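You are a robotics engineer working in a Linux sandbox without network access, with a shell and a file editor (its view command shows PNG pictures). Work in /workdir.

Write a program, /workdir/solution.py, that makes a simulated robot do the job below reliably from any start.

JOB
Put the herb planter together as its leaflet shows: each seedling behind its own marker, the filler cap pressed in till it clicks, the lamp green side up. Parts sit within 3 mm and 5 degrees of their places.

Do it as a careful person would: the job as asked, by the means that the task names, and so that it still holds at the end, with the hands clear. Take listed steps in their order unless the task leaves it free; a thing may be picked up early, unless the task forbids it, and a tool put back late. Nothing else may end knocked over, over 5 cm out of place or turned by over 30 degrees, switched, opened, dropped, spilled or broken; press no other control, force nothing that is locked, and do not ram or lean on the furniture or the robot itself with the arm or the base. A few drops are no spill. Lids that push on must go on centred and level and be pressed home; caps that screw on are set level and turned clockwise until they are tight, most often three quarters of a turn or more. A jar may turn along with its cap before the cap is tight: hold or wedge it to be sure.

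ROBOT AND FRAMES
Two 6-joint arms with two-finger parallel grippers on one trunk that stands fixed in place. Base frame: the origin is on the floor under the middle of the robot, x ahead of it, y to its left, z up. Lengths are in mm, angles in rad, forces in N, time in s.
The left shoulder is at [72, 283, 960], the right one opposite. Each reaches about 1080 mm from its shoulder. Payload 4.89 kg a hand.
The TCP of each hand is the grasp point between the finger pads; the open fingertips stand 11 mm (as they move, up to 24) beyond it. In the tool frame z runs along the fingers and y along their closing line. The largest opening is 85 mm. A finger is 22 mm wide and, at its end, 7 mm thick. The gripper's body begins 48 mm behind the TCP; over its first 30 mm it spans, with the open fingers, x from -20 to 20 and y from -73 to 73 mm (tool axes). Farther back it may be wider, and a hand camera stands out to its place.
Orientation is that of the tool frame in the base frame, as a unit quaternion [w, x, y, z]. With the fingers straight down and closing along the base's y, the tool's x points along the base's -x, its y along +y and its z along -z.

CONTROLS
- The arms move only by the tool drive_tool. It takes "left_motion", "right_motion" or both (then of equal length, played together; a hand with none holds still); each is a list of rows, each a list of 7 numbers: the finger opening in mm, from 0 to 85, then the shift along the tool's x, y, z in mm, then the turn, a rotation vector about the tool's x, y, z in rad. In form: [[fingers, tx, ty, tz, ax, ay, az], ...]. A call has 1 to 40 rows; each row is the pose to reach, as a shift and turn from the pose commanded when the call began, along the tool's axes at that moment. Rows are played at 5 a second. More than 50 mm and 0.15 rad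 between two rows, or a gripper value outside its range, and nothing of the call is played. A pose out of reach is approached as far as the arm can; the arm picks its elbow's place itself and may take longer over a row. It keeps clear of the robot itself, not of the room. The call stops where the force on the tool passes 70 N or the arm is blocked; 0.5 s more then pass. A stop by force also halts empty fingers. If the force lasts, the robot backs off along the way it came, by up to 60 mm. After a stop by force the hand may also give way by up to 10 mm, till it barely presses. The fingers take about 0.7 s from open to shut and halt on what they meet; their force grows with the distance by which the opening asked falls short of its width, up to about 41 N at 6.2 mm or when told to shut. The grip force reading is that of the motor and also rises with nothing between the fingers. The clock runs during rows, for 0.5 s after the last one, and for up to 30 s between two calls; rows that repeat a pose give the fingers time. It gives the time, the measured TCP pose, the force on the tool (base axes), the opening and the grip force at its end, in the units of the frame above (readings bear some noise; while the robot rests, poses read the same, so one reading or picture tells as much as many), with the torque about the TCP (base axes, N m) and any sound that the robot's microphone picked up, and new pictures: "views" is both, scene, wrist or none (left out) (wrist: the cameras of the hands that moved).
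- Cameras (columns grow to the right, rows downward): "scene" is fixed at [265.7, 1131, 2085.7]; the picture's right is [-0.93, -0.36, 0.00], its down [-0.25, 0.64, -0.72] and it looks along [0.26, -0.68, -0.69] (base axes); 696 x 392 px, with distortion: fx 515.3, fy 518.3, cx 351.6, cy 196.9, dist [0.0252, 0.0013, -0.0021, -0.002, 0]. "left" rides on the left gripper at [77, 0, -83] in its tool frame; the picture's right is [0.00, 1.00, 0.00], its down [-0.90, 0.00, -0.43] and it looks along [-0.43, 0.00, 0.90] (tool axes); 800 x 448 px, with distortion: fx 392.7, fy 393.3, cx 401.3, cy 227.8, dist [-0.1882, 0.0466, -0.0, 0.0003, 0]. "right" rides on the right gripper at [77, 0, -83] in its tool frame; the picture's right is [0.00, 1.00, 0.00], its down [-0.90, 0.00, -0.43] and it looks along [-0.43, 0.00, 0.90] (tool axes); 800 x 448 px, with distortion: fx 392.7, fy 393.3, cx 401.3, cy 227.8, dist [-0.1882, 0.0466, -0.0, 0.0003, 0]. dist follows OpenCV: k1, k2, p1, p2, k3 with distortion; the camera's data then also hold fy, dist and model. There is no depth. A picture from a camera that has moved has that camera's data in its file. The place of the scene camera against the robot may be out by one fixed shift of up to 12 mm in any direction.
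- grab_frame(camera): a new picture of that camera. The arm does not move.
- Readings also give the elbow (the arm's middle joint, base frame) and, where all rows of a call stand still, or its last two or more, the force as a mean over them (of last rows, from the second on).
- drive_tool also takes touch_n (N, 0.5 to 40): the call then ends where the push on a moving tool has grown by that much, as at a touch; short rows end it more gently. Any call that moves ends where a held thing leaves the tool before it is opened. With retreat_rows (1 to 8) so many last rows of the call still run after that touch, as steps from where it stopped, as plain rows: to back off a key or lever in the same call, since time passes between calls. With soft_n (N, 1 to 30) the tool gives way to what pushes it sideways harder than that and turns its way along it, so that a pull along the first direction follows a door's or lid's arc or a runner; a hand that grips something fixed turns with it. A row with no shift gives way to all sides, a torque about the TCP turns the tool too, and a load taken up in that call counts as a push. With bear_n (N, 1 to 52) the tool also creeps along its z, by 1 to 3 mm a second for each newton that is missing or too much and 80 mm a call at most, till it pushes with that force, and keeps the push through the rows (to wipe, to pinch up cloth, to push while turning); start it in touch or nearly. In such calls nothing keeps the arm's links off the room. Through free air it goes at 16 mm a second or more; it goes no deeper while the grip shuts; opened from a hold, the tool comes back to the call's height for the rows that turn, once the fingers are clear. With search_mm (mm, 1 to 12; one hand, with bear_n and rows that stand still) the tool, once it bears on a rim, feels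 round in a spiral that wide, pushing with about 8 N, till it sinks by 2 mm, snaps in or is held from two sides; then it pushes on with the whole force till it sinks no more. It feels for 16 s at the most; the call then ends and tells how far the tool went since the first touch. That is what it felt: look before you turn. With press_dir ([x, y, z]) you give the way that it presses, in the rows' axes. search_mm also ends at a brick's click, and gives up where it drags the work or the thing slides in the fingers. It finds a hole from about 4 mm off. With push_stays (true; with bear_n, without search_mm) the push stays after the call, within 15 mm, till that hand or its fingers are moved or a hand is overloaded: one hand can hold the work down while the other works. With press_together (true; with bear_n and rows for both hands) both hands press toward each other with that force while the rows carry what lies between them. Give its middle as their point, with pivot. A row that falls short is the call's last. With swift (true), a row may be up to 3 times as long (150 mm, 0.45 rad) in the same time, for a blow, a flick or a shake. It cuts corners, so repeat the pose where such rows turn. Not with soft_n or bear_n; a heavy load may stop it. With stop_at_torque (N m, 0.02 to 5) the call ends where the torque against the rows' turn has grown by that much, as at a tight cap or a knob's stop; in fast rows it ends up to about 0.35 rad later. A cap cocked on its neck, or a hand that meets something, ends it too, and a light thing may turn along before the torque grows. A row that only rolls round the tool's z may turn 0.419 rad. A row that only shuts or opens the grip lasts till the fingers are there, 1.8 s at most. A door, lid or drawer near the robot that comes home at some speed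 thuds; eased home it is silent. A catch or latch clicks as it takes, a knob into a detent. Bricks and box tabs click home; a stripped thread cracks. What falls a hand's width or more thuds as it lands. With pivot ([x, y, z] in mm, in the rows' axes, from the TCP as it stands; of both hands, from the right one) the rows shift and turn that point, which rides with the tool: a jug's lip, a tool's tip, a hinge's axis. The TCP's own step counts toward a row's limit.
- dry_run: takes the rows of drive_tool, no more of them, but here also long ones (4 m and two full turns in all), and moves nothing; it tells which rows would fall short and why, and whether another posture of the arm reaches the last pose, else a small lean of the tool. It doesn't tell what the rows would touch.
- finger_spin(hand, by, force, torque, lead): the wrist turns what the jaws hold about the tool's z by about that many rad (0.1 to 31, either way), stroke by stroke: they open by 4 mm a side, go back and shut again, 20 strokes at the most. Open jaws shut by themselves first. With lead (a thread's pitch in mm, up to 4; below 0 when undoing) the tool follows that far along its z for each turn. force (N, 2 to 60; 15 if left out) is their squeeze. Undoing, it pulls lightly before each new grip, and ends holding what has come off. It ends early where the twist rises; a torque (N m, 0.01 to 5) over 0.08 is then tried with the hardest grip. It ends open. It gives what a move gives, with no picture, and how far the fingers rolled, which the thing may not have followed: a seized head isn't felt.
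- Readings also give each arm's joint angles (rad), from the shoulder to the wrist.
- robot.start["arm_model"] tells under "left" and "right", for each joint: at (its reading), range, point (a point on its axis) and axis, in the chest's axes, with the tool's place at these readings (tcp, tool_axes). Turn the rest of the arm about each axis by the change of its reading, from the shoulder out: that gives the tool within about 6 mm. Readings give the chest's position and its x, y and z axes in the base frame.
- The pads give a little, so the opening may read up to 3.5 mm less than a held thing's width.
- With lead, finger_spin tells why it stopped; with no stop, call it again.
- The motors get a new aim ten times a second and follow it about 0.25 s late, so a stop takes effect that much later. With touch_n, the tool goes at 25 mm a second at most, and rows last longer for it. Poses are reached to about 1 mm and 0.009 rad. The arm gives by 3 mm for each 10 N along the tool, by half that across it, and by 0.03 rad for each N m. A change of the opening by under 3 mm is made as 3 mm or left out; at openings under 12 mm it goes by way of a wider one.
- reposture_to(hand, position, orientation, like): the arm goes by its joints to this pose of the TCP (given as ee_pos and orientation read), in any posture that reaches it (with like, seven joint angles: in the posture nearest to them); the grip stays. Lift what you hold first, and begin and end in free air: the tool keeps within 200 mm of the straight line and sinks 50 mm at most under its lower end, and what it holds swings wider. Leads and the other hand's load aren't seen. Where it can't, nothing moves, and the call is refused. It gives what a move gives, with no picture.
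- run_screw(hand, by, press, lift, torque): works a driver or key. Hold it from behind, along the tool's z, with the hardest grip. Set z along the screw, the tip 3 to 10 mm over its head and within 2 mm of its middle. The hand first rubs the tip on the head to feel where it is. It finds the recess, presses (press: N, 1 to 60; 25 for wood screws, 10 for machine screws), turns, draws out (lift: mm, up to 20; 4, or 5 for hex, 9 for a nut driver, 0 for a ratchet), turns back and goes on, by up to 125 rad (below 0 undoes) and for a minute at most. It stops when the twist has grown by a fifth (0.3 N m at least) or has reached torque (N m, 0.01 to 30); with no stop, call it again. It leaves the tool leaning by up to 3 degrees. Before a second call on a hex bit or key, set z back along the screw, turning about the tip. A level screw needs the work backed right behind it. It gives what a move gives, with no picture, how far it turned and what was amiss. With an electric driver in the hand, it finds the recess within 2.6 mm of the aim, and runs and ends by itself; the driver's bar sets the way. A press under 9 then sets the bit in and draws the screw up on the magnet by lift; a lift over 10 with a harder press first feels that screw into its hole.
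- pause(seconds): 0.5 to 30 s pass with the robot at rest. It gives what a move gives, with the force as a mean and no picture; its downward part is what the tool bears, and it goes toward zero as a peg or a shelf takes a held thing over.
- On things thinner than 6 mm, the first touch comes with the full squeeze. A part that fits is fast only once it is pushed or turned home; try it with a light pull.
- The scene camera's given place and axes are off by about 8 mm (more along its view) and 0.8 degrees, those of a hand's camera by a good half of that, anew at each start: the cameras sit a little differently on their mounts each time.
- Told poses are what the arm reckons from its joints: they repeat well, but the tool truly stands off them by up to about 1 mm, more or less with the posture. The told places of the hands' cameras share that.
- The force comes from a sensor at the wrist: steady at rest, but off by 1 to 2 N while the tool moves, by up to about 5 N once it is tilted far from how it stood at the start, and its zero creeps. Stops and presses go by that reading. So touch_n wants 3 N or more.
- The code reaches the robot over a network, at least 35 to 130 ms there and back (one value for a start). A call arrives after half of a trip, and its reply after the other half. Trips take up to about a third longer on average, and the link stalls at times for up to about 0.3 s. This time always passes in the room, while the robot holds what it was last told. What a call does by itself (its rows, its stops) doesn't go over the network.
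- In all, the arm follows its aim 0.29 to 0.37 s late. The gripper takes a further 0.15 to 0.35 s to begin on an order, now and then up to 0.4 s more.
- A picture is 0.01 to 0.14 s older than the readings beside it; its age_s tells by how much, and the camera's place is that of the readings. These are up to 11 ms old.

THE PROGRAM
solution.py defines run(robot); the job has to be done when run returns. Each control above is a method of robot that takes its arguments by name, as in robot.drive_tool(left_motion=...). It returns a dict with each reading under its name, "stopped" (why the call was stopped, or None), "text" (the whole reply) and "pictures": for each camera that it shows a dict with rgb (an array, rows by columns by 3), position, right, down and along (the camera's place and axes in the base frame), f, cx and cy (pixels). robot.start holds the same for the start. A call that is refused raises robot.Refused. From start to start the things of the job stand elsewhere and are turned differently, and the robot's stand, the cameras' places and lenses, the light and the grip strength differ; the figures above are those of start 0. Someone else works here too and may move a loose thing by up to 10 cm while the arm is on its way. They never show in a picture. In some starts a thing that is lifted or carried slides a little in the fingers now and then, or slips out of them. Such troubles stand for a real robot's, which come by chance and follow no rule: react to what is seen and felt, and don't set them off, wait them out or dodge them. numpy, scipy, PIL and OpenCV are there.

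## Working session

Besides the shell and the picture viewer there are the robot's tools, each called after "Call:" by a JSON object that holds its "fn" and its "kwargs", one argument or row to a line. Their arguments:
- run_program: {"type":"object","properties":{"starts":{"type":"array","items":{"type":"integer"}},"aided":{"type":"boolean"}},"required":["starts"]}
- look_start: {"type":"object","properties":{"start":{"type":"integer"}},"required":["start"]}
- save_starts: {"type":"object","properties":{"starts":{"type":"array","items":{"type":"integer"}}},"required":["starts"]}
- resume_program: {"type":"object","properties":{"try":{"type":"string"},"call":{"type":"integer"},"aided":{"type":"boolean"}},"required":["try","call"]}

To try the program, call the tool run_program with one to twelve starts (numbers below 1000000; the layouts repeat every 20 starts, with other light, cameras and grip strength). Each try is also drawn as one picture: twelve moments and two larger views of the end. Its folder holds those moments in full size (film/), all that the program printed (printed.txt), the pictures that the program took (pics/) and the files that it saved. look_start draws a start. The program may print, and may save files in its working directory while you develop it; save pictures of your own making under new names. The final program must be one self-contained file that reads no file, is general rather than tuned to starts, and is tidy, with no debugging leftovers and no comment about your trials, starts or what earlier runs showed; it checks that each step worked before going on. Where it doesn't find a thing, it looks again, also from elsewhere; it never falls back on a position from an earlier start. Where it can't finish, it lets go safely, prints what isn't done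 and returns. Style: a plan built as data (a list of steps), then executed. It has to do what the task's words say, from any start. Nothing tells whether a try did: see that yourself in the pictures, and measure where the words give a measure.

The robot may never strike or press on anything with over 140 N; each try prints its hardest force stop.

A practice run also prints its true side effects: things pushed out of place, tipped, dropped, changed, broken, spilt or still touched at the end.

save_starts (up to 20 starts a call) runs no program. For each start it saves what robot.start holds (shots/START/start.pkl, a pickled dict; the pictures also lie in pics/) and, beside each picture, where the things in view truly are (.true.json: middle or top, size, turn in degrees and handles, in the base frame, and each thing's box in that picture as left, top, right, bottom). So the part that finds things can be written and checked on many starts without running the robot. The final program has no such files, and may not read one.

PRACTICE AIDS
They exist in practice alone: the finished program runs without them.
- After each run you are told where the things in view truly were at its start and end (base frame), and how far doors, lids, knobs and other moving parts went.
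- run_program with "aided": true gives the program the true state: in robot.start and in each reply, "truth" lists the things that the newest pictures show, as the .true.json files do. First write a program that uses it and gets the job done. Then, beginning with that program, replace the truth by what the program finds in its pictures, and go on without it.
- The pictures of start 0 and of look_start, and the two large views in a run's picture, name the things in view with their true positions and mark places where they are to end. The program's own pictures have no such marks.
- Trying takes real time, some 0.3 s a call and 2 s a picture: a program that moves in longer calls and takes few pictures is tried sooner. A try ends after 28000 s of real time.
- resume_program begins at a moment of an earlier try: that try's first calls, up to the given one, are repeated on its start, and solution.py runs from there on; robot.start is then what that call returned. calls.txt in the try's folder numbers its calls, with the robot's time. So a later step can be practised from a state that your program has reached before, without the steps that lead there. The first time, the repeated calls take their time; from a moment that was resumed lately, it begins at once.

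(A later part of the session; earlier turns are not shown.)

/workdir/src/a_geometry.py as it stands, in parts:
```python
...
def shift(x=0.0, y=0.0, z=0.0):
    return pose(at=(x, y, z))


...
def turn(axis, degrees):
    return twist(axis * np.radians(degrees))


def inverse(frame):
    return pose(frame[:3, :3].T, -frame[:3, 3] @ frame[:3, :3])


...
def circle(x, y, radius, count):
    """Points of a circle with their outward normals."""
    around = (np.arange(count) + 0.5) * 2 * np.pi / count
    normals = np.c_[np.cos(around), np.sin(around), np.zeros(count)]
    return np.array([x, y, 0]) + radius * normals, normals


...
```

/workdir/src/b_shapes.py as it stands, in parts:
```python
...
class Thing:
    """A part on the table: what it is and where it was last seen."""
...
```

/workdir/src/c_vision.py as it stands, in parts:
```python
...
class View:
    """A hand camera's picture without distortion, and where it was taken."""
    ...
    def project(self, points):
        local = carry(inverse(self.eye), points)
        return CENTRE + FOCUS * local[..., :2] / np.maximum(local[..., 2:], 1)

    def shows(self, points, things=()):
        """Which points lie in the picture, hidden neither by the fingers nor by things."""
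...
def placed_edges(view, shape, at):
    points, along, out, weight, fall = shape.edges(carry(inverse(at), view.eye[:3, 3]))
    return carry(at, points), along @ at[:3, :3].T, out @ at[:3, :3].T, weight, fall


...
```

```bash
cd /workdir; cat src/b_shapes.py
```

```text
# ---------------------------------------------------------------- the parts

class Shape:
    """A part's edges, colours and bulk. The origin is the middle of its top, z is up."""

    def __init__(self, height, stands, rounded=False, half_turn=False):
        self.height = height
        self.stands = stands        # heights of its foot over the table, as it is laid out
        self.rounded = rounded      # the same all round its z
        self.half_turn = half_turn  # the same after half a turn about its z
        self.creases = np.zeros((0, 17))
        self.limbs = np.zeros((0, 3))
        self.patches = []
        self.solids = []
        self.skin = np.zeros((0, 3))

    def crease(self, points, along, face, other, out, weight, fall):
        """Edges between two faces; weight counts where both show, fall is 1 if it darkens outward."""
        columns = [np.broadcast_to(c, (len(points), 3)) for c in (points, along, face, other, out)]
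        rows = np.column_stack(columns + [np.full(len(points), v) for v in (weight, fall)])
        self.creases = np.vstack([self.creases, rows])

    def rim(self, outline, z, face=Z, weight=0.5, fall=0):
        points, normals = outline
        self.crease(points + z * Z, np.cross(Z, normals), face, normals, normals, weight, fall)

    def paint(self, outline, z, face=None, fall=0):
        points, normals = outline
        face, out = (normals, -Z) if face is None else (face, normals)
        self.crease(points + z * Z, np.cross(Z, normals), face, face, out, 1, fall)

    def corners(self, length, width, heights):
        for a in (-1, 1):
            for b in (-1, 1):
                points = np.array([[a * length / 2, b * width / 2, z] for z in heights])
                self.crease(points, Z, b * Y, a * X, a * X, 0, 0)

    def block(self, length, width, top, foot, x=0, y=0, corner=0, taper=0):
        self.solids.append((x, y, length / 2, width / 2, corner, top, foot, taper))
        points = box_points((x - length / 2, y - width / 2, foot),
                            (x + length / 2, y + width / 2, top), max(9, length / 14))
        self.skin = np.vstack([self.skin, points])

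    def rod(self, radius, top, foot, foot_radius=None, x=0, y=0, step=None):
        """A cylinder or cone; with step its outline is looked for in pictures too."""
        taper = 0 if foot_radius is None else (radius - foot_radius) / (top - foot)
        self.solids.append((x, y, radius, radius, radius, top, foot, taper))
        for z in np.linspace(top, foot, int((top - foot) / 12) + 2):
            ring = circle(x, y, radius - taper * (top - z), 8)[0] + z * Z
            self.skin = np.vstack([self.skin, ring])
        if step:
            z = np.arange(top - step / 2, foot, -step)
            rows = np.c_[z, radius - taper * (top - z), np.full(len(z), taper)]
            self.limbs = np.vstack([self.limbs, rows])

    def colour(self, name, points, normals):
        self.patches.append((name, np.asarray(points, float),
                             np.broadcast_to(normals, np.shape(points))))

    def distance(self, points):
        """How far points lie outside the part."""
        nearest = np.full(points.shape[:-1], np.inf)
        px, py, pz = np.moveaxis(points, -1, 0)
        for x, y, half_x, half_y, corner, top, foot, taper in self.solids:
            a, b = abs(px - x) - half_x + corner, abs(py - y) - half_y + corner
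            side = np.hypot(np.maximum(a, 0), np.maximum(b, 0)) + np.minimum(np.maximum(a, b), 0)
            side += taper * (top - np.clip(pz, foot, top)) - corner
            ends = np.maximum(pz - top, foot - pz)
            outside = np.hypot(np.maximum(side, 0), np.maximum(ends, 0))
            nearest = np.minimum(nearest, outside + np.minimum(np.maximum(side, ends), 0))
        return nearest

    def edges(self, eye):
        """Edge points that face an eye: place, direction, outward way, weight and fall."""
        points, along, face, other, out = (self.creases[:, k:k + 3] for k in range(0, 15, 3))
        sight = unit(eye - points)
        a, b = dot(sight, face), dot(sight, other)
        most, least = np.maximum(a, b), np.minimum(a, b)
        weight = np.where(least < 0, most > 0, (least > 0.3) * self.creases[:, 15])
        rows = [np.column_stack([points, along, out, weight, self.creases[:, 16]])]
        z, radius, taper = self.limbs.T
        cosine = (radius + taper * (eye[2] - z)) / max(np.hypot(*eye[:2]), 1e-6)
        for way in (-1, 1):
            around = np.arctan2(eye[1], eye[0]) + way * np.arccos(np.clip(cosine, -1, 1))
            out = np.c_[np.cos(around), np.sin(around), 0 * z]
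            rows.append(np.column_stack([out * radius[:, None] + z[:, None] * Z,
                                         unit(Z + out * taper[:, None]), out,
                                         abs(cosine) < 0.95, 0 * z]))
        rows = np.vstack(rows)
        rows = rows[rows[:, 9] > 0]
        return rows[:, :3], rows[:, 3:6], rows[:, 6:9], rows[:, 9], rows[:, 10]


BOARD = 8.0
CUP_PITCH, CUP_ROW, SLOT_ROW, POST_SPAN = 72.0, 12.0, -40.0, 131.0
FLOAT_AT, CAP_AT = (-120.0, -32.0), (121.0, -31.0)


def trough_shape():
    shape = Shape(75, [0])
    shape.rim(oblong(0, 0, 300, 120, 16, 9), 0, weight=0, fall=1)
    for side in (-1, 1):
        shape.rim(hole(circle(side * POST_SPAN, CUP_ROW, 7.3, 20)), 0, weight=0, fall=1)
        shape.rim(circle(side * POST_SPAN, CUP_ROW, 12, 12), 0, weight=0, fall=1)
        shape.rod(12, 0, -75, x=side * POST_SPAN, y=CUP_ROW)
        shape.block(300, 4, 0, -75, y=side * 58)
        shape.block(4, 120, 0, -75, x=side * 148)
    shape.rim(hole(circle(*FLOAT_AT, 13.8, 24)), -35.5, weight=0, fall=1)
    shape.rod(17, -35.5, -75, x=FLOAT_AT[0], y=FLOAT_AT[1])
    shape.block(300, 120, -70, -75)
    shape.colour('pale', oblong(0, 0, 270, 90, 0, 40)[0], Z)
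    return shape


def deck_shape():
    shape = Shape(16, [14])
    outline = oblong(0, 0, 300, 120, 16, 8)
    shape.rim(outline, 0, weight=0)
    shape.rim(outline, -10, face=-Z, weight=0)
    holes = [circle(*FLOAT_AT, 8.27, 14), circle(*CAP_AT, 13.77, 20)]
    holes += [circle(side * POST_SPAN, CUP_ROW, 7.9, 14) for side in (-1, 1)]
    for column in (-CUP_PITCH, 0, CUP_PITCH):
        holes += [circle(column, CUP_ROW, 23.58, 28), oblong(column, SLOT_ROW, 12.76, 4.76, 0.8, 1.8)]
    for outline in holes:
        shape.rim(hole(outline), 0, fall=1)
    shape.block(300, 120, 0, -10, corner=14)
    shape.block(290, 110, -10, -16)
    shape.colour('wood', oblong(0, 0, 280, 105, 0, 35)[0], Z)
    return shape


def lamp_shape():
    shape = Shape(16, [20], half_turn=True)
    outline = oblong(0, 0, 292, 36, 13, 7)
    shape.rim(outline, 0, weight=0, fall=1)
    shape.rim(outline, -16, face=-Z, weight=0)
    shape.paint(oblong(0, 0, 160.6, 21.6, 0, 3), 0, face=Z, fall=-1)
    for side in (-1, 1):
        shape.rim(hole(circle(side * POST_SPAN, 0, 5.1, 14)), 0, fall=1)
    shape.block(292, 36, 0, -16, corner=13)
    shape.colour('green', oblong(0, 0, 140, 10, 0, 20)[0], Z)
    return shape


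def float_shape():
    shape = Shape(106, [BOARD, 0], rounded=True)
    shape.rod(3, 0, -5, 6)
    shape.rod(6, -5, -68, step=3)
    shape.rod(6, -68, -75, 13)
    shape.rod(13, -75, -106, step=3)
    shape.rim(circle(0, 0, 3, 8), 0, weight=0)
    shape.paint(circle(0, 0, 6, 12), -68)
    shape.rim(circle(0, 0, 13, 20), -75, weight=0.3)
    shape.rim(circle(0, 0, 13, 20), -105, face=-Z, weight=0)
    points, normals = circle(0, 0, 4, 5)
    for z in (-15, -30, -45, -60):
        shape.colour('orange', points + z * Z, normals)
    shape.colour('pale', 2.5 * points - 82 * Z, normals)
    return shape


def post_shape():
    shape = Shape(199, [BOARD], rounded=True)
    shape.rod(2, 0, -5, 4.4)
    shape.rod(4.4, -5, -19, step=3)
    shape.rod(7, -19, -199, step=4)
    shape.rim(circle(0, 0, 7, 14), -19)
    shape.rim(circle(0, 0, 7, 20), -197, face=-Z, weight=0)
    return shape


def cup_shape():
    shape = Shape(55, [BOARD, 0], rounded=True)
    shape.rod(28, 0, -10, step=3.3)
    shape.rod(22.7, -10, -55, 17.5, step=5)
    shape.rim(circle(0, 0, 28, 36), 0)
    shape.rim(hole(circle(0, 0, 20.5, 30)), 0, weight=0.7)
    shape.rim(circle(0, 0, 28, 36), -10, face=-Z, weight=0)
    shape.rim(circle(0, 0, 17.5, 20), -55, face=-Z, weight=0.3)
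    points, normals = circle(0, 0, 27, 12)
    shape.colour('grey', points - 5 * Z, normals)
    shape.colour('grey', points * 0.9, Z)
    return shape


def seedling_shape(band):
    shape = Shape(68, [BOARD, 0], rounded=True)
    shape.rod(17.5, 0, -22, step=2.5)
    shape.rod(17, -22, -68, 13, step=6)
    shape.rod(20, 42, 8, 9)
    shape.rim(circle(0, 0, 17.5, 30), 0, weight=1)
    shape.paint(circle(0, 0, 17.5, 30), -22)
    points, normals = circle(0, 0, 17.5, 16)
    for z in (-5, -17):
        shape.colour(band, points + z * Z, normals)
    return shape


def marker_shape(tint):
    shape = Shape(50, [10], half_turn=True)
    shape.block(38, 4, 0, -26)
    shape.block(12, 4, -26, -50)
    plate = oblong(0, 0, 38, 4, 0.5, 2)
    shape.rim(plate, 0, weight=0.3)
    shape.rim(tuple(a[abs(plate[0][:, 0]) > 7] for a in plate), -26, face=-Z, weight=0)
    shape.corners(38, 4, np.arange(-2, -25, -2.5))
    shape.corners(12, 4, np.arange(-28, -44, -2))
    shape.rim(oblong(0, 0, 4, 4, 0.5, 1), -50, face=-Z, weight=0)
    for side in (-1, 1):
        shape.colour(tint, [[x, 2 * side, z] for x in (-14, -5, 5, 14) for z in (-4, -22)], side * Y)
    shape.colour(tint, [[x, 0, 0] for x in (-14, -5, 5, 14)], Z)
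    return shape


def cap_shape():
    shape = Shape(19, [BOARD, 0], rounded=True)
    shape.rod(18, 0, -10, step=3)
    shape.rod(13.5, -10, -19)
    shape.rim(circle(0, 0, 17.6, 36), -1, weight=0)
    shape.rim(circle(0, 0, 18, 36), -10, face=-Z, weight=0)
    shape.colour('blue', circle(0, 0, 12, 8)[0], Z)
    return shape


def leaflet_shape():
    """The standing leaflet, from the middle of its lower edge; it leans back along y."""
    shape = Shape(0, [0])
    lean = turn(X, 60)
    points, normals = oblong(0, 155, 425, 310, 0, 14)
    face, out = lean[:3, 2], normals @ lean[:3, :3].T
    shape.crease(carry(lean, points), np.cross(face, out), face, face, out, 1, 0)
    for z in range(0, 270, 30):
        shape.block(425, 200 - 0.58 * z, z + 30, z, y=100 + 0.29 * z)
    shape.colour('pale', carry(lean, oblong(0, 155, 410, 295, 0, 50)[0]), face)
    return shape


HERBS = {'sage': 'purple', 'dill': 'yellow', 'mint': 'red'}
SHAPES = {'trough': trough_shape(), 'deck': deck_shape(), 'lamp': lamp_shape(),
          'float': float_shape(), 'post': post_shape(), 'cup': cup_shape(), 'cap': cap_shape(),
          'leaflet': leaflet_shape(),
          **{f'{herb} seedling': seedling_shape(tint) for herb, tint in HERBS.items()},
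          **{f'{herb} marker': marker_shape(tint) for herb, tint in HERBS.items()}}


class Thing:
    """A part on the table: what it is and where it was last seen."""

    def __init__(self, kind, at):
        self.kind, self.shape, self.at = kind, SHAPES[kind], at
        self.step = None  # the step of the plan that it is fitted for

    def distance(self, points):
        return self.shape.distance(carry(inverse(self.at), points))


# ---------------------------------------------------------------- the hand

DOWN = pose(np.diag([-1.0, 1.0, -1.0]))
LENS = shift(76.8, 0, -83) @ turn(Y, -25.48) @ turn(Z, 90)
HAND_BODY = [((-20, -38, -78), (20, 38, -48)), ((-38, -40, -150), (38, 40, -78)),
             ((55, -24, -128), (103, 24, -74)), ((-58, -24, -110), (-28, 24, -74))]


def fingertip(opening):
    """How far the fingertips stand beyond the TCP."""
    return np.sqrt(57 ** 2 - (opening / 2 - 5.3) ** 2) - 32.3


def finger_boxes(opening):
    tip, inner = fingertip(opening), opening / 2
    right = [((-11, inner, tip - 38), (11, inner + 7, tip)),
             ((-7.5, inner + 7, tip - 38), (7.5, inner + 13, tip - 7)),
             ((-14, inner + 4, tip - 58), (14, inner + 24, tip - 38)),
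             ((-18, inner / 2 + 8, -78), (18, inner / 2 + 52, tip - 52))]
    return right + [((a[0], -b[1], a[2]), (b[0], -a[1], b[2])) for a, b in right]


@lru_cache(maxsize=None)
def hand_points(opening):
    """Points on the pads, and on the rest of the hand."""
    boxes = finger_boxes(opening)
    pads = [box_points(*box, 7.5) for k, box in enumerate(boxes) if k % 4 < 2]
    rest = [box_points(*box, 14) for k, box in enumerate(boxes) if k % 4 >= 2]
    return np.vstack(pads), np.vstack(rest + [box_points(*box, 16) for box in HAND_BODY])
```

```bash
cd /workdir; cat src/c_vision.py; cat dev/base.py
```

```text
# ---------------------------------------------------------------- seeing

# Hue range in degrees, then least and greatest saturation, then least brightness.
COLOURS = {'blue': (195, 232, 0.35, 1, 35), 'purple': (245, 305, 0.2, 1, 30),
           'red': (345, 14, 0.45, 1, 35), 'yellow': (39, 66, 0.45, 1, 40),
           'orange': (14, 40, 0.55, 1, 60), 'green': (75, 145, 0.22, 1, 50),
           'wood': (14, 48, 0.25, 0.85, 50), 'pale': (0, 360, 0, 0.33, 70),
           'grey': (0, 360, 0, 0.3, 0)}
WIDE, HIGH, FOCUS = 1020, 580, 393.0
CENTRE = np.array([WIDE / 2, HIGH / 2])


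@lru_cache(maxsize=None)
def lens_map(f, fy, cx, cy, dist):
    told = np.array([[f, 0, cx], [0, fy, cy], [0, 0, 1]])
    ideal = np.array([[FOCUS, 0, CENTRE[0]], [0, FOCUS, CENTRE[1]], [0, 0, 1]])
    return cv2.initUndistortRectifyMap(told, np.array(dist), None, ideal, (WIDE, HIGH), cv2.CV_32FC1)


class View:
    """A hand camera's picture without distortion, and where it was taken."""

    def __init__(self, picture, arm):
        self.arm = arm
        u, v = lens_map(picture['f'], picture['fy'], picture['cx'], picture['cy'], tuple(picture['dist']))
        rgb = np.ascontiguousarray(picture['rgb'])
        self.rgb = cv2.remap(rgb, u, v, cv2.INTER_CUBIC, borderMode=cv2.BORDER_REPLICATE)
        self.smooth = cv2.GaussianBlur(self.rgb.astype(np.float32), (0, 0), 0.7)
        a, _, b = np.linalg.svd(np.column_stack([picture[k] for k in ('right', 'down', 'along')]))
        self.told = pose(a @ b, picture['position'])
        self.opening = arm.width
        self.free = ((u > 3) & (u < rgb.shape[1] - 4) & (v > 3) & (v < rgb.shape[0] - 4)).astype(np.uint8)
        self.free[[0, -1]] = self.free[:, [0, -1]] = 0
        self.cache = {}

    @property
    def tool(self):
        return shift(*-self.arm.camera_offset) @ self.told @ inverse(LENS)

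    @property
    def eye(self):
        return self.tool @ LENS @ self.arm.mount

    def project(self, points):
        local = carry(inverse(self.eye), points)
        return CENTRE + FOCUS * local[..., :2] / np.maximum(local[..., 2:], 1)

    def shows(self, points, things=()):
        """Which points lie in the picture, hidden neither by the fingers nor by things."""
        seen = lookup(self.free, self.project(points)) > 0
        eye, tool = self.eye[:3, 3], inverse(self.tool)
        start, end = carry(tool, eye), carry(tool, points)
        for low, high in finger_boxes(self.opening):
            with np.errstate(divide='ignore', invalid='ignore'):
                a, b = (np.subtract(low, 0.7) - start) / (end - start), (np.add(high, 0.7) - start) / (end - start)
            seen &= np.minimum(a, b).max(axis=-1) > np.minimum(np.maximum(a, b).min(axis=-1), 1)
        if things:
            sight = points[:, None] + unit(eye - points)[:, None] * np.arange(2.5, 110, 2.5)[:, None]
            for thing in things:
                if thing.distance(points).min(initial=np.inf) < 110:
                    seen &= thing.distance(sight).min(axis=1) > -0.8
        return seen

    def beside_fingers(self):
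        if 'beside' not in self.cache:
            mask = self.free.copy()
            for box in finger_boxes(self.opening):
                corners = self.project(carry(self.tool, box_points(*box, 200)))
                cv2.fillConvexPoly(mask, cv2.convexHull(np.clip(corners, -4000, 4000).astype(np.int32)), 0)
            self.cache['beside'] = mask
        return self.cache['beside']

    def coloured(self, name):
        if name not in self.cache:
            first, last, least, most, bright = COLOURS[name]
            balanced = cv2.GaussianBlur(self.smooth * self.arm.balance, (0, 0), 0.8)
            hue, saturation, value = cv2.split(cv2.cvtColor(balanced.astype(np.float32), cv2.COLOR_RGB2HSV))
            fits = (hue - first) % 360 <= ((last - first) % 360 or 360)
            self.cache[name] = fits & (saturation >= least) & (saturation <= most) & (value >= bright)
        return self.cache[name]

    def grain(self, coarse):
        """The edges' directions as doubled angles, spread over some pixels."""
        if coarse not in self.cache:
            light = np.log(cv2.GaussianBlur(self.smooth, (0, 0), 0.6 * coarse) + 25)
            gx, gy = cv2.Sobel(light, -1, 1, 0) / 8, cv2.Sobel(light, -1, 0, 1) / 8
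            field = np.mean((gx + 1j * gy) ** 2, axis=2)
            field = field / (abs(field) + (0.03 / coarse) ** 2) * self.beside_fingers()
            spread = [cv2.GaussianBlur(part.astype(np.float32), (0, 0), 1.2 * coarse)
                      for part in (field.real, field.imag)]
            self.cache[coarse] = (spread[0] + 1j * spread[1]).astype(np.complex64)
        return self.cache[coarse]


def lookup(image, pixels):
    u = np.clip(pixels[..., 0] + 0.5, 0, WIDE - 1).astype(np.int32)
    v = np.clip(pixels[..., 1] + 0.5, 0, HIGH - 1).astype(np.int32)
    return image.ravel()[v * WIDE + u]


def placed_edges(view, shape, at):
    points, along, out, weight, fall = shape.edges(carry(inverse(at), view.eye[:3, 3]))
    return carry(at, points), along @ at[:3, :3].T, out @ at[:3, :3].T, weight, fall


def colour_share(view, shape, at, shifts, things=None):
    """For each shift of a pose: how many of its patches have their colour, and how many show."""
    right, shown = np.zeros(len(shifts)), np.zeros(len(shifts))
    for name, points, normals in shape.patches:
        points = carry(at, points)
        points = points[dot(unit(view.eye[:3, 3] - points), normals @ at[:3, :3].T) > 0.15]
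        if things is not None:
            points = points[view.shows(points, things)]
        pixels = view.project(points + shifts[:, None])
        free = lookup(view.beside_fingers(), pixels) if things is None else np.ones(pixels.shape[:2])
        right += (lookup(view.coloured(name), pixels) * free).sum(axis=1)
        shown += free.sum(axis=1)
    return right, shown


def likeness(views, shape, at, shifts, step):
    """A rough score for each shift of a pose, good to about step mm."""
    right, shown = np.sum([colour_share(view, shape, at, shifts) for view in views], axis=0)
    colours = (right + 0.2) / (shown + 1) if shape.patches else np.ones(len(shifts))
    worth = colours > 0.4
    total, count = np.zeros(worth.sum()), np.zeros(worth.sum())
    for view in views if worth.any() else ():
        points, along, _, weight, _ = placed_edges(view, shape, at)
        some = slice(None, None, 1 + len(points) // 90)
        points, along, weight = points[some], along[some], weight[some]
        way = (view.project(points + along) - view.project(points)) @ [1, 1j]
        normal = -np.conj(way ** 2) / (abs(way) ** 2 + 1e-9)
        coarse = int(np.clip(round(step * FOCUS / apart(view.eye, at) / 3.5), 1, 4))
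        pixels = view.project(points + shifts[worth, None])
        total += (lookup(view.grain(coarse), pixels) * normal).real @ weight
        count += (0.75 * lookup(view.beside_fingers(), pixels) + 0.25 / len(views)) @ weight
    scores = np.zeros(len(shifts))
    scores[worth] = total / (count + 1e-6) * np.sqrt(colours[worth])
    return scores


def find_edges(view, shape, at, things, span):
    """Looks across each model edge for the picture's edge, up to span pixels away."""
    found = placed_edges(view, shape, at)
    seen = view.shows(found[0], things)
    points, along, out, weight, fall = (column[seen] for column in found)
    pixels = view.project(points)
    way = unit(view.project(points + 0.3 * along) - pixels)
    normal = way[:, ::-1] * [-1, 1]
    normal *= np.where(dot(normal, view.project(points + 0.3 * out) - pixels) < 0, -1, 1)[:, None]
    if not len(points):
        return points, normal, pixels, weight, weight
    across = np.arange(-span - 1.5, span + 1.6, 0.5)
    lines = pixels[:, None] + normal[:, None] * across[:, None]
    profile = sum(cv2.remap(view.smooth, (lines + k * way[:, None]).astype(np.float32), None, cv2.INTER_CUBIC,
                            borderMode=cv2.BORDER_REPLICATE) for k in (-1.5, 0, 1.5)) / 3
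    slope, across = profile[:, 2:] - profile[:, :-2], across[2:-2]
    steep = np.sqrt(np.mean(slope ** 2, axis=2)) * (fall[:, None] * slope.sum(axis=2) <= 0)
    before, here, after = steep[:, :-2], steep[:, 1:-1], steep[:, 2:]
    peaks = np.sqrt(here) * (here >= before) * (here > after) * np.exp(-0.5 * (across / span) ** 2)
    best = np.arange(len(points)), peaks.argmax(axis=1)
    a, b, c = before[best], here[best], after[best]
    offset = across[best[1]] + np.clip(0.25 * (a - c) / np.minimum(a - 2 * b + c, -1e-6), -0.25, 0.25)
    clear = (peaks[best] > 0) * np.clip((b - 1.5) / (2 + 0.05 * profile.mean(axis=(1, 2))), 0, 1)
    return points, normal, pixels + normal * offset[:, None], weight, clear


Fit = namedtuple('Fit', 'at edges colours count')


def fit(views, shape, guess, freedom, things=(), reach=3.0, frame=None, calibrate=False):
    """Moves a pose till the model's edges lie on the pictures' edges.

    freedom holds the likely errors (three turns, three shifts) about the axes of frame.
    With calibrate the camera's seat on the hand is fitted as well. The result tells the
    share of the edges in view that were met, that of the colours, and how much was in view.
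    """
    frame = pose(at=guess[:3, 3]) if frame is None else frame
    arm, mount = views[0].arm, views[0].arm.mount
    scale = np.r_[np.radians(freedom[:3]), freedom[3:], np.array([0.01] * 3 + [5] * 3) * calibrate]
    state, at, itself = np.zeros(12), guess, Thing.__new__(Thing)
    itself.shape = shape
    for share in (1, 0.7, 0.45, 0.25, 0.1, 0):
        itself.at = at
        spans = [max(2.0, share * reach * FOCUS / apart(view.eye, at)) for view in views]
        found = [find_edges(view, shape, at, [itself, *things], span) for view, span in zip(views, spans)]
        local = [carry(inverse(at), edges[0]) for edges in found]
        for _ in range(4):
            normal_matrix, gradient, misses = np.eye(12), state.copy(), []
            for view, span, points, (_, normal, target, weight, clear) in zip(views, spans, local, found):
                points, eye = carry(at, points), view.eye
                seen = carry(inverse(eye), points)
                miss = dot(view.project(points) - target, normal)
                pull = np.c_[normal, -dot(normal, seen[:, :2]) / seen[:, 2]] * FOCUS / seen[:, 2:]
                base_pull = pull @ eye[:3, :3].T
                rows = np.c_[np.cross(points - frame[:3, 3], base_pull) @ frame[:3, :3],
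                             base_pull @ frame[:3, :3], -np.cross(seen, pull), -pull] * scale
                trust = weight * clear / (1 + (miss / (0.25 * span)) ** 2) / (0.4 * span) ** 2
                normal_matrix += rows.T @ (rows * trust[:, None])
                gradient += rows.T @ (trust * miss)
                misses.append(miss * min(1.0, apart(eye, at) / 200))
            state -= np.linalg.solve(normal_matrix, gradient)
            move = state * scale
            at = frame @ shift(*move[3:6]) @ twist(move[:3]) @ inverse(frame) @ guess
            if calibrate:
                arm.mount = mount @ shift(*move[9:]) @ twist(move[6:9])
    weight, clear = (np.concatenate([edges[k] for edges in found]) for k in (3, 4))
    met = (abs(np.concatenate(misses)) < 0.9) * np.minimum(2 * clear, 1)
    right, shown = np.sum([colour_share(view, shape, at, np.zeros((1, 3)), list(things)) for view in views],
                          axis=0)[:, 0]
    return Fit(at, weight @ met / (weight.sum() + 3), (right + 0.7) / (shown + 1), weight.sum())


def search(views, shape, stances, low, high, step=3.0, most=4):
    """The likeliest poses of a shape, each one of the stances moved within a rectangle."""
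    tile = step * (20 if shape.height > 30 and shape.rounded else 40)
    hits = []
    for x in np.arange(low[0], high[0], tile):
        for y in np.arange(low[1], high[1], tile):
            grid = np.meshgrid(np.arange(x, min(x + tile, high[0]), step),
                               np.arange(y, min(y + tile, high[1]), step), [0])
            places = np.stack(grid, -1).reshape(-1, 3)
            middle = places.mean(axis=0)
            for stance in stances:
                scores = likeness(views, shape, shift(*middle) @ stance, places - middle, step)
                hits.append((scores.max(), shift(*places[scores.argmax()]) @ stance))
    best = []
    for score, at in sorted(hits, key=lambda hit: -hit[0]):
        if score < 0.1 or len(best) == most:
            break
        if all(apart(at, other) > 14 or turned(at, other) > 40 for other in best):
            best.append(at)
    return best

import numpy as np, cv2, pickle
from scipy.spatial.transform import Rotation as Rot
DOWN = np.diag([-1.0, 1.0, -1.0])
def rz(d): return Rot.from_euler('z', d, degrees=True).as_matrix()
def ry(d): return Rot.from_euler('y', d, degrees=True).as_matrix()
def rx(d): return Rot.from_euler('x', d, degrees=True).as_matrix()
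def ori(yaw=0,tilt=0): return rz(yaw)@ry(-tilt)@DOWN
CAMP=np.array([77,0,-83.]); CAMA=np.array([-0.4302,0,0.9027])
def slack(side,p,R):
    s=1 if side=='left' else -1
    W=np.array(p,float)-242*R[:,2]-[60,420*s,960]
    r=np.hypot(W[0],W[1]); a=np.arctan2(W[1],W[0])+s*np.arcsin(134/r)
    u=np.array([np.cos(a),np.sin(a),0]); n=np.array([-u[1],u[0],0])
    a5=np.cross(R[:,2],n); a5/=np.linalg.norm(a5)
    w=W-100*a5
    return 816.5-np.hypot(w@u,w[2])
class H:
    def __init__(s, robot, side):
        s.r=robot; s.side=side; s.take(robot.start); s.g=min(85,s.w)
    def take(s, o):
        s.o=o; s.p=np.array(o[s.side+'_ee_pos'],float); q=o[s.side+'_orientation']
        s.R=Rot.from_quat([q[1],q[2],q[3],q[0]]).as_matrix(); s.w=o[s.side+'_grip_width']; s.f=np.array(o[s.side+'_contact_force']); s.ff=o[s.side+'_finger_force']
    def go(s, p=None, R=None, g=None, step=40, astep=0.13, views='none', hold=0, **kw):
        p=s.p if p is None else np.array(p,float); R=s.R if R is None else R; g=s.g if g is None else g
        d=s.R.T@(p-s.p); rv=Rot.from_matrix(s.R.T@R).as_rotvec()
        n=int(max(1,np.ceil(np.linalg.norm(d)/step),np.ceil(np.linalg.norm(rv)/astep)))
        rows=[[g,*(d*k/n),*(rv*k/n)] for k in range(1,n+1)]; rows+= [rows[-1]]*hold
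        rows=[[float(x) for x in r] for r in rows]
        o=s.r.drive_tool(**{s.side+'_motion':rows},views=views,**kw); s.take(o); s.g=g
        if o['stopped']: print('stopped',o['stopped'])
        for k in o:
            if 'reach' in k or 'sound' in k: print(k,o[k])
        return o
    def grip(s,g,n=3,views='none'):
        o=s.r.drive_tool(**{s.side+'_motion':[[g,0,0,0,0,0,0]]*n},views=views); s.take(o); s.g=g
        print('grip',s.side,g,'->',s.w,s.ff,s.f)
        return o
def look_pose(target, dist, R):
    return np.array(target,float)-R@CAMA*dist-R@CAMP
class View:
    def __init__(s,pic,mount=np.zeros(6)):
        s.pic=pic; s.rgb=pic['rgb']; M=np.column_stack([pic['right'],pic['down'],pic['along']])
        u,_,vt=np.linalg.svd(M); s.R0=u@vt; s.p0=np.array(pic['position'],float); s.set(mount)
        s.K=np.array([[pic['f'],0,pic['cx']],[0,pic['fy'],pic['cy']],[0,0,1.]]); s.dist=np.array(pic['dist'],float)
    def set(s,m):
        s.R=s.R0@Rot.from_rotvec(m[:3]).as_matrix(); s.p=s.p0+s.R0@m[3:]
    def project(s,P):
        c=(np.asarray(P,float)-s.p)@s.R; z=np.maximum(c[...,2],1e-3); x=c[...,0]/z; y=c[...,1]/z
        r2=np.minimum(x*x+y*y,4); k1,k2,p1,p2,k3=s.dist; d=1+r2*(k1+r2*(k2+r2*k3))
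        return np.stack([s.K[0,0]*(x*d+2*p1*x*y+p2*(r2+2*x*x))+s.K[0,2], s.K[1,1]*(y*d+p1*(r2+2*y*y)+2*p2*x*y)+s.K[1,2]],-1)
    def rays(s,uv):
        n=cv2.undistortPointsIter(np.asarray(uv,float).reshape(-1,1,2),s.K,s.dist,None,None,(3,40,1e-9)).reshape(-1,2)
        return np.c_[n,np.ones(len(n))]@s.R.T
    def onz(s,uv,z):
        d=s.rays(uv); return s.p+d*((z-s.p[2])/d[:,2])[:,None]
    def rect(s,o,a,b,ra,rb,res):
        """picture of the plane o + i*a + j*b ; columns along a, rows along b"""
        A=np.arange(ra[0],ra[1],res); B=np.arange(rb[0],rb[1],res)
        P=np.array(o,float)+A[None,:,None]*np.array(a,float)+B[:,None,None]*np.array(b,float)
        uv=s.project(P).astype(np.float32)
        return cv2.remap(s.rgb,uv[...,0],uv[...,1],cv2.INTER_CUBIC)
```

```bash
cd /workdir; cat solution.py | tail -60; python3 -c "
import pickle
L=pickle.load(open('runs/006_start0/log.pkl','rb'))
print(len(L)); o=L[0]
for k,v in o.items():
    if k not in ('pictures','truth','text'): print(k,v)
print(o['text'])
print({k:v for k,v in o['pictures']['right'].items() if k!='rgb'})
for t in o['truth']: print(t)
"
```

```text
        s.o=o; s.p=np.array(o[s.side+'_ee_pos'],float); q=o[s.side+'_orientation']
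        s.R=Rot.from_quat([q[1],q[2],q[3],q[0]]).as_matrix(); s.w=o[s.side+'_grip_width']; s.f=np.array(o[s.side+'_contact_force']); s.ff=o[s.side+'_finger_force']
    def go(s, p=None, R=None, g=None, step=40, astep=0.13, views='none', hold=0, **kw):
        p=s.p if p is None else np.array(p,float); R=s.R if R is None else R; g=s.g if g is None else g
        d=s.R.T@(p-s.p); rv=Rot.from_matrix(s.R.T@R).as_rotvec()
        n=int(max(1,np.ceil(np.linalg.norm(d)/step),np.ceil(np.linalg.norm(rv)/astep)))
        rows=[[g,*(d*k/n),*(rv*k/n)] for k in range(1,n+1)]; rows+= [rows[-1]]*hold
        rows=[[float(x) for x in r] for r in rows]
        o=s.r.drive_tool(**{s.side+'_motion':rows},views=views,**kw); s.take(o); s.g=g
        if o['stopped']: print('stopped',o['stopped'])
        for k in o:
            if 'reach' in k or 'sound' in k: print(k,o[k])
        return o
    def grip(s,g,n=3,views='none'):
        o=s.r.drive_tool(**{s.side+'_motion':[[g,0,0,0,0,0,0]]*n},views=views); s.take(o); s.g=g
        print('grip',s.side,g,'->',s.w,s.ff,s.f)
        return o
def look_pose(target, dist, R):
    return np.array(target,float)-R@CAMA*dist-R@CAMP
class View:
    def __init__(s,pic,mount=np.zeros(6)):
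        s.pic=pic; s.rgb=pic['rgb']; M=np.column_stack([pic['right'],pic['down'],pic['along']])
        u,_,vt=np.linalg.svd(M); s.R0=u@vt; s.p0=np.array(pic['position'],float); s.set(mount)
        s.K=np.array([[pic['f'],0,pic['cx']],[0,pic['fy'],pic['cy']],[0,0,1.]]); s.dist=np.array(pic['dist'],float)
    def set(s,m):
        s.R=s.R0@Rot.from_rotvec(m[:3]).as_matrix(); s.p=s.p0+s.R0@m[3:]
    def project(s,P):
        c=(np.asarray(P,float)-s.p)@s.R; z=np.maximum(c[...,2],1e-3); x=c[...,0]/z; y=c[...,1]/z
        r2=np.minimum(x*x+y*y,4); k1,k2,p1,p2,k3=s.dist; d=1+r2*(k1+r2*(k2+r2*k3))
        return np.stack([s.K[0,0]*(x*d+2*p1*x*y+p2*(r2+2*x*x))+s.K[0,2], s.K[1,1]*(y*d+p1*(r2+2*y*y)+2*p2*x*y)+s.K[1,2]],-1)
    def rays(s,uv):
        n=cv2.undistortPointsIter(np.asarray(uv,float).reshape(-1,1,2),s.K,s.dist,None,None,(3,40,1e-9)).reshape(-1,2)
        return np.c_[n,np.ones(len(n))]@s.R.T
    def onz(s,uv,z):
        d=s.rays(uv); return s.p+d*((z-s.p[2])/d[:,2])[:,None]
    def rect(s,o,a,b,ra,rb,res):
        """picture of the plane o + i*a + j*b ; columns along a, rows along b"""
        A=np.arange(ra[0],ra[1],res); B=np.arange(rb[0],rb[1],res)
        P=np.array(o,float)+A[None,:,None]*np.array(a,float)+B[:,None,None]*np.array(b,float)
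        uv=s.project(P).astype(np.float32)
        return cv2.remap(s.rgb,uv[...,0],uv[...,1],cv2.INTER_CUBIC)
def run(robot):
    L=H(robot,'left'); Rr=H(robot,'right')
    log=[]
    T={t['name']:np.array(t['centre']) for t in robot.start['truth']}
    def shot(h,p,R):
        o=h.go(p,R,views='wrist',hold=2); log.append(o)
    L.go([L.p[0],L.p[1],1090]); Rr.go([Rr.p[0],Rr.p[1],1090])
    L.go([520,480,1100])
    shot(Rr,[640,-330,1080],ori(0,0)); shot(Rr,[700,-100,1080],ori(10,12))
    D=T['planter deck']+[0,0,8]
    for a in [(340,0,0),(340,70,0),(340,-70,0),(380,0,20)]:
        R=ori(*a[1:]); shot(Rr,look_pose(D,a[0],R),R)
    Rr.go([520,-480,1100],DOWN)
    shot(L,[640,400,1060],ori(0,0)); shot(L,[760,380,1040],ori(0,15)); shot(L,[740,130,1060],ori(-10,15))
    D=T['planter trough']+[0,0,38]
    for a in [(280,-10,0),(280,-80,0),(280,50,0)]:
        R=ori(*a[1:]); shot(L,look_pose(D,a[0],R),R)
    R=ori(0,40); shot(L,look_pose([1090,D[1],860],380,R),R)
    pickle.dump(log,open('log.pkl','wb'))
13
stopped None
time_s 6.3
left_ee_pos [519.9, 480.0, 1099.8]
left_orientation [0.0, 0.0, 1.0, 0.0]
left_contact_force [0.1, 0.4, 0.3]
left_mean force [0.07, 0.62, 0.42]
left_ft_torque [-0.04, 0.01, -0.01]
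left_grip_width 85.1
left_finger_force 0.1
left_joint angles [-0.424, -0.108, 0.0, 1.784, 1.676, 1.571, -0.424]
left_elbow [20.9, 395.1, 1382.9]
right_ee_pos [640.3, -329.9, 1080.5]
right_orientation [0.0, 0.0, 1.0, 0.001]
right_contact_force [0.1, 0.4, 0.2]
right_mean force [-0.01, -0.24, 0.21]
right_ft_torque [-0.05, 0.02, 0.0]
right_grip_width 85.1
right_finger_force 0.0
right_joint angles [-0.077, 0.197, 0.0, 1.511, 1.71, 1.569, -0.077]
right_elbow [144.0, -419.1, 1376.9]
right joints allow a turn about the tool's z of [3.142, -2.967]
chest position [-0.1, 0.1, 959.9]
chest axes [[1.0, 0.0, 0.0], [0.0, 1.0, 0.0], [0.0, 0.0, 1.0]]
time_s: 6.3
left_ee_pos: [519.9, 480.0, 1099.8]
left_orientation: [0.0, 0.0, 1.0, 0.0]
left_contact_force: [0.1, 0.4, 0.3]
left_mean force: [0.07, 0.62, 0.42]
left_ft_torque: [-0.04, 0.01, -0.01]
left_grip_width: 85.1
left_finger_force: 0.1
left_joint angles: [-0.424, -0.108, 0.0, 1.784, 1.676, 1.571, -0.424]
left_elbow: [20.9, 395.1, 1382.9]
right_ee_pos: [640.3, -329.9, 1080.5]
right_orientation: [0.0, 0.0, 1.0, 0.001]
right_contact_force: [0.1, 0.4, 0.2]
right_mean force: [-0.01, -0.24, 0.21]
right_ft_torque: [-0.05, 0.02, 0.0]
right_grip_width: 85.1
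right_finger_force: 0.0
right_joint angles: [-0.077, 0.197, 0.0, 1.511, 1.71, 1.569, -0.077]
right_elbow: [144.0, -419.1, 1376.9]
right joints allow a turn about the tool's z of: [3.142, -2.967]
chest position: [-0.1, 0.1, 959.9]
chest axes: [[1.0, 0.0, 0.0], [0.0, 1.0, 0.0], [0.0, 0.0, 1.0]]
{'position': array([ 563.8, -330.3, 1163.8]), 'right': array([0.    , 1.    , 0.0012]), 'down': array([ 9.027e-01, -5.000e-04,  4.302e-01]), 'along': array([ 0.4302,  0.0011, -0.9027]), 'f': 392.7, 'cx': 401.3, 'cy': 227.8, 'fy': 393.3, 'dist': array([-0.1882,  0.0466, -0.    ,  0.0003,  0.    ]), 'model': 'radial', 'age_s': 0.045}
{'name': 'planter trough', 'centre': [790.0, 0.0, 787.0], 'size': [300.0, 120.0, 75.0], 'yaw': -90.0, 'tilt': 0, 'foot_top_z': [750.0, 825.0]}
{'name': 'water-level float', 'centre': [820.0, -420.0, 811.0], 'size': [26.0, 26.0, 106.0], 'yaw': -90.0, 'tilt': 0, 'foot_top_z': [758.0, 864.0]}
{'name': 'planter deck', 'centre': [790.0, -255.0, 772.0], 'size': [300.0, 120.0, 16.0], 'yaw': 0.0, 'tilt': 0, 'foot_top_z': [764.0, 780.0]}
{'name': 'net cup', 'centre': [675.0, 280.0, 785.0], 'size': [56.0, 56.0, 55.0], 'yaw': -90.0, 'tilt': 0, 'foot_top_z': [758.0, 813.0]}
{'name': 'sage seedling', 'centre': [675.0, 205.0, 814.0], 'size': [35.0, 35.0, 111.0], 'yaw': -90.0, 'tilt': 0, 'foot_top_z': [758.0, 869.0]}
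{'name': 'sage marker', 'centre': [675.0, 360.0, 785.0], 'size': [38.0, 4.0, 50.0], 'yaw': -90.0, 'tilt': 0, 'foot_top_z': [760.0, 810.0]}
{'name': 'net cup', 'centre': [750.0, 280.0, 785.0], 'size': [56.0, 56.0, 55.0], 'yaw': -90.0, 'tilt': 0, 'foot_top_z': [758.0, 813.0]}
{'name': 'dill seedling', 'centre': [750.0, 205.0, 812.0], 'size': [35.0, 35.0, 108.0], 'yaw': -90.0, 'tilt': 0, 'foot_top_z': [758.0, 866.0]}
{'name': 'dill marker', 'centre': [750.0, 360.0, 785.0], 'size': [38.0, 4.0, 50.0], 'yaw': -90.0, 'tilt': 0, 'foot_top_z': [760.0, 810.0]}
{'name': 'net cup', 'centre': [940.0, 277.0, 773.0], 'size': [56.0, 56.0, 55.0], 'yaw': 71.0, 'tilt': 78, 'foot_top_z': [729.0, 817.0]}
{'name': 'mint seedling', 'centre': [825.0, 205.0, 810.0], 'size': [35.0, 35.0, 104.0], 'yaw': -90.0, 'tilt': 0, 'foot_top_z': [758.0, 862.0]}
{'name': 'mint marker', 'centre': [825.0, 360.0, 785.0], 'size': [38.0, 4.0, 50.0], 'yaw': -90.0, 'tilt': 0, 'foot_top_z': [760.0, 810.0]}
{'name': 'lamp post', 'centre': [665.0, -420.0, 857.0], 'size': [14.0, 14.0, 199.0], 'yaw': -90.0, 'tilt': 0, 'foot_top_z': [758.0, 957.0]}
{'name': 'lamp post', 'centre': [735.0, -420.0, 857.0], 'size': [14.0, 14.0, 199.0], 'yaw': -90.0, 'tilt': 0, 'foot_top_z': [758.0, 957.0]}
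{'name': 'grow lamp', 'centre': [790.0, -367.0, 778.0], 'size': [292.0, 36.0, 16.0], 'yaw': 0.0, 'tilt': 0, 'foot_top_z': [770.0, 786.0]}
{'name': 'filler cap', 'centre': [905.0, -417.0, 767.0], 'size': [36.0, 36.0, 19.0], 'yaw': 0.0, 'tilt': 0, 'foot_top_z': [758.0, 777.0]}
```

```bash
cd /workdir; python3 -c "
import pickle,cv2,numpy as np
ims=[]
for s in (0,4,5,7,8,10,11,12,14,17,18,19):
    L=pickle.load(open(f'runs/006_start{s}/log.pkl','rb'))
    im=L[12]['pictures']['left']['rgb'][:,:,::-1].copy()
    im=im[0:330,100:700]
    cv2.putText(im,str(s),(5,25),0,0.8,(0,0,255),2)
    ims.append(im)
cv2.imwrite('v/leaf.png',np.vstack([np.hstack(ims[i:i+3]) for i in range(0,12,3)]))
"
```

```text
(no output)
```

View /workdir/v/leaf.png

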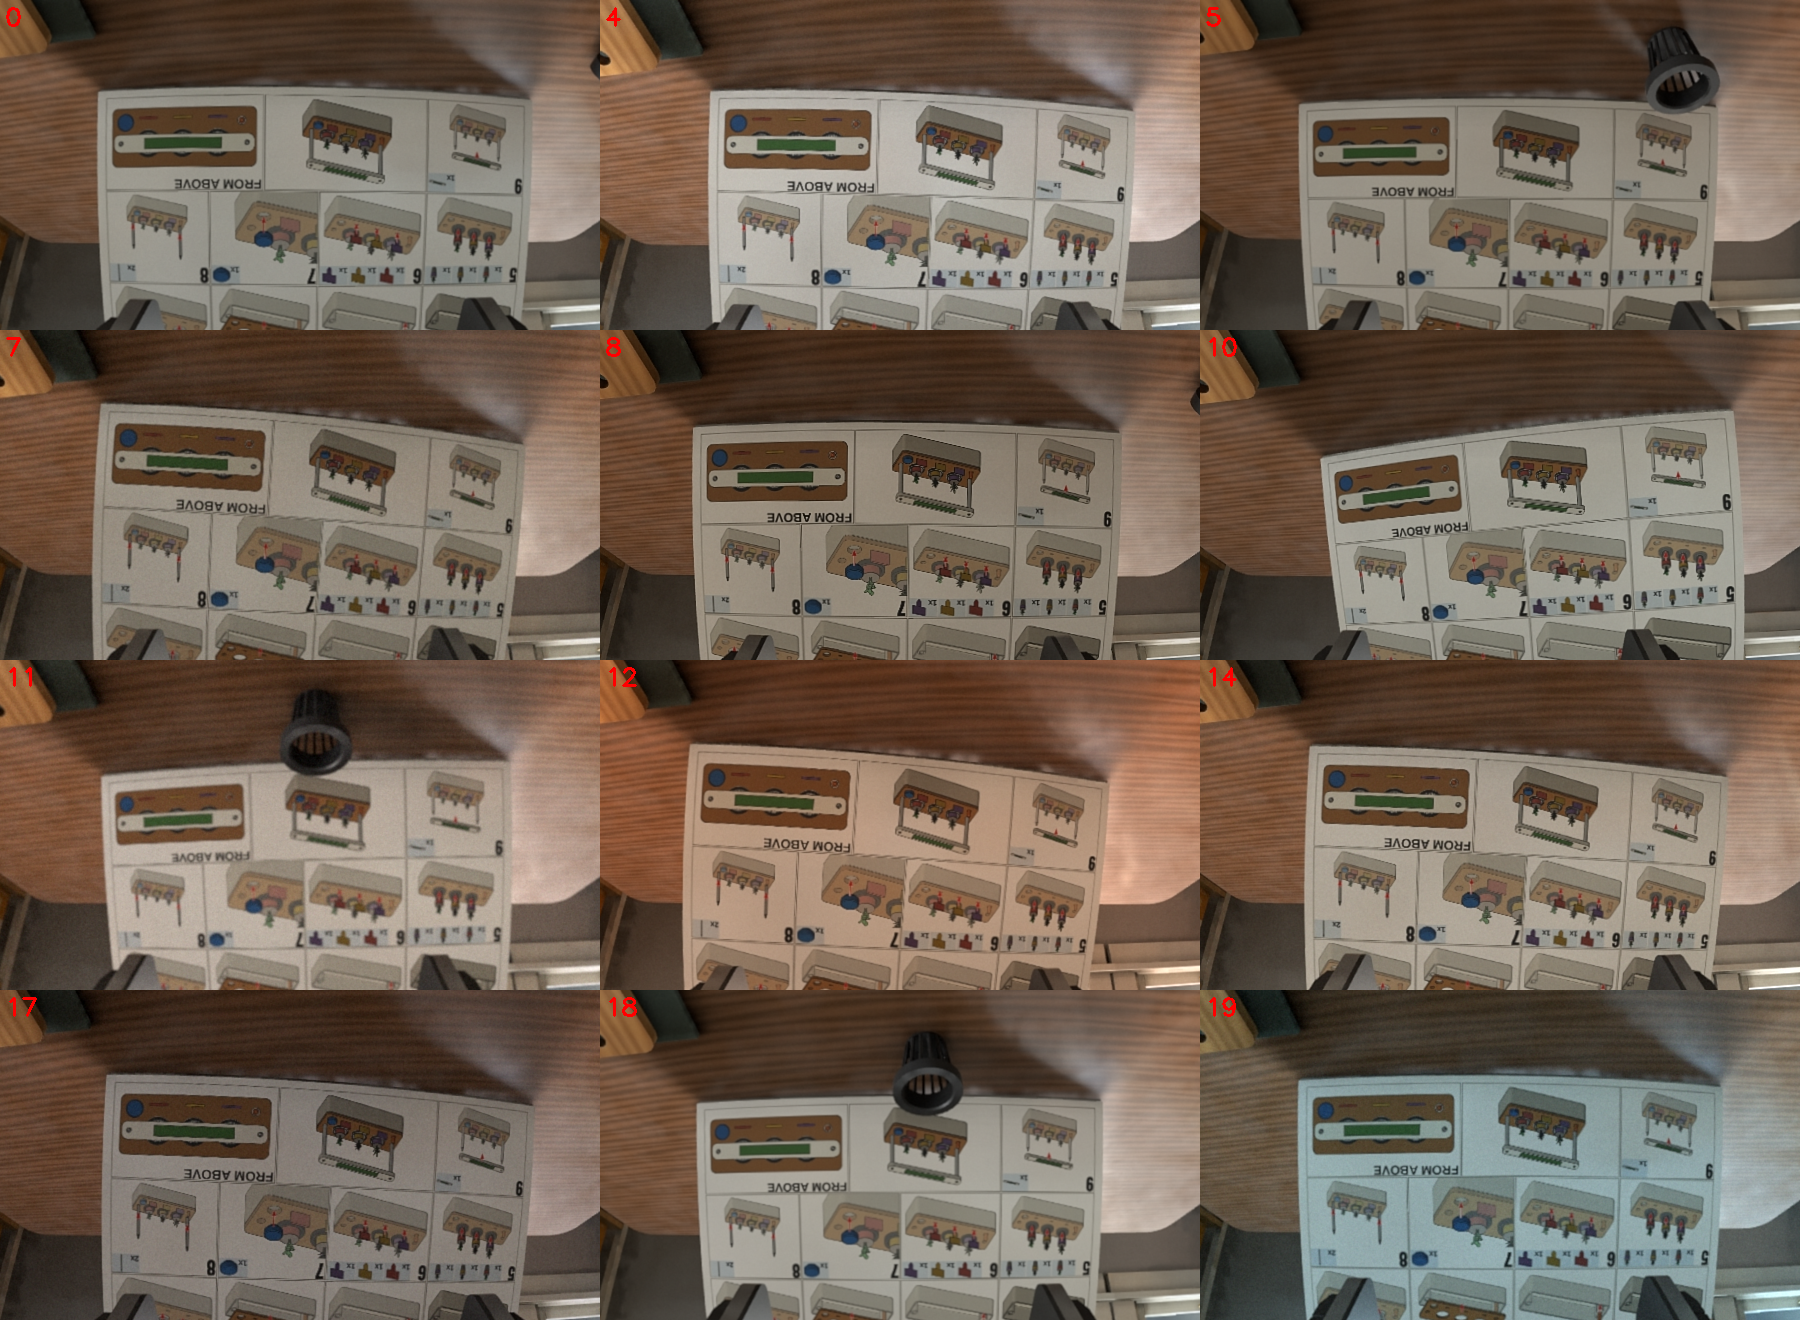

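```bash
cd /workdir; cat > dev/lib.py <<'EOF'
import glob, pickle, time, sys
_src=''.join(open(f).read() for f in sorted(glob.glob('/workdir/src/*.py')))
exec(compile(_src,'src','exec'),globals())
STARTS=(0,4,5,7,8,10,11,12,14,17,18,19)
class FakeArm:
    def __init__(s,side):
        s.side=side; s.width=85; s.camera_offset=np.zeros(3); s.mount=np.eye(4); s.balance=np.ones(3,np.float32)
def load(s):
    L=pickle.load(open(f'/workdir/runs/006_start{s}/log.pkl','rb'))
    arms={k:FakeArm(k) for k in ('left','right')}
    views=[]
    offs={'left':[],'right':[]}
    for o in L:
        side=list(o['pictures'])[0]; a=arms[side]; a.width=o[side+'_grip_width']
        v=View(o['pictures'][side],a); views.append(v)
        offs[side].append((v.told@inverse(LENS))[:3,3]-o[side+'_ee_pos'])
    for k in arms: arms[k].camera_offset=np.mean(offs[k],0)
    truth={}
    for o in L:
        for t in o['truth']: truth[(t['name'],tuple(t['centre']))]=t
    return arms,views,list(truth.values())
NAMES={'planter trough':'trough','water-level float':'float','planter deck':'deck','net cup':'cup','lamp post':'post','grow lamp':'lamp','filler cap':'cap'}
def true_pose(t):
    k=NAMES.get(t['name'],t['name'])
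    if k not in SHAPES: return k,None
    top=t['foot_top_z'][1]
    if 'seedling' in k: top=t['foot_top_z'][0]+68
    return k,shift(t['centre'][0],t['centre'][1],top)@turn(Z,t['yaw'])
def draw(view,items,img=None,scale=1):
    im=(view.rgb[:,:,::-1].copy() if img is None else img)
    if scale!=1 and img is None: im=cv2.resize(im,None,fx=scale,fy=scale,interpolation=cv2.INTER_CUBIC)
    for shape,at,col in items:
        p=placed_edges(view,shape,at)[0]; it=Thing.__new__(Thing); it.shape=shape; it.at=at
        p=p[view.shows(p,[it])]
        for u in (view.project(p)+0.5)*scale-0.5: cv2.circle(im,(int(round(u[0]*16)),int(round(u[1]*16))),12,col,-1,cv2.LINE_AA,4)
    return im
EOF
cat > dev/t1.py <<'EOF'
from lib import *
arms,views,truth=load(int(sys.argv[1]))
for t in truth: print(t['name'],t['centre'],t['yaw'],t['tilt'])
items=[(SHAPES[k],p,(0,255,0)) for k,p in map(true_pose,truth) if p is not None and k!='leaflet']
ims=[draw(views[i],items) for i in (0,1,6,7,8,9)]
cv2.imwrite('/workdir/v/t1.png',np.vstack([np.hstack(ims[i:i+2]) for i in (0,2,4)]))
EOF
cd dev; python3 t1.py 0
```

```text
planter trough [790.0, 0.0, 787.0] -90.0 0
water-level float [820.0, -420.0, 811.0] -90.0 0
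planter deck [790.0, -255.0, 772.0] 0.0 0
net cup [675.0, 280.0, 785.0] -90.0 0
sage seedling [675.0, 205.0, 814.0] -90.0 0
sage marker [675.0, 360.0, 785.0] -90.0 0
net cup [750.0, 280.0, 785.0] -90.0 0
dill seedling [750.0, 205.0, 812.0] -90.0 0
dill marker [750.0, 360.0, 785.0] -90.0 0
net cup [940.0, 277.0, 773.0] 71.0 78
mint seedling [825.0, 205.0, 810.0] -90.0 0
mint marker [825.0, 360.0, 785.0] -90.0 0
lamp post [665.0, -420.0, 857.0] -90.0 0
lamp post [735.0, -420.0, 857.0] -90.0 0
grow lamp [790.0, -367.0, 778.0] 0.0 0
filler cap [905.0, -417.0, 767.0] 0.0 0
```

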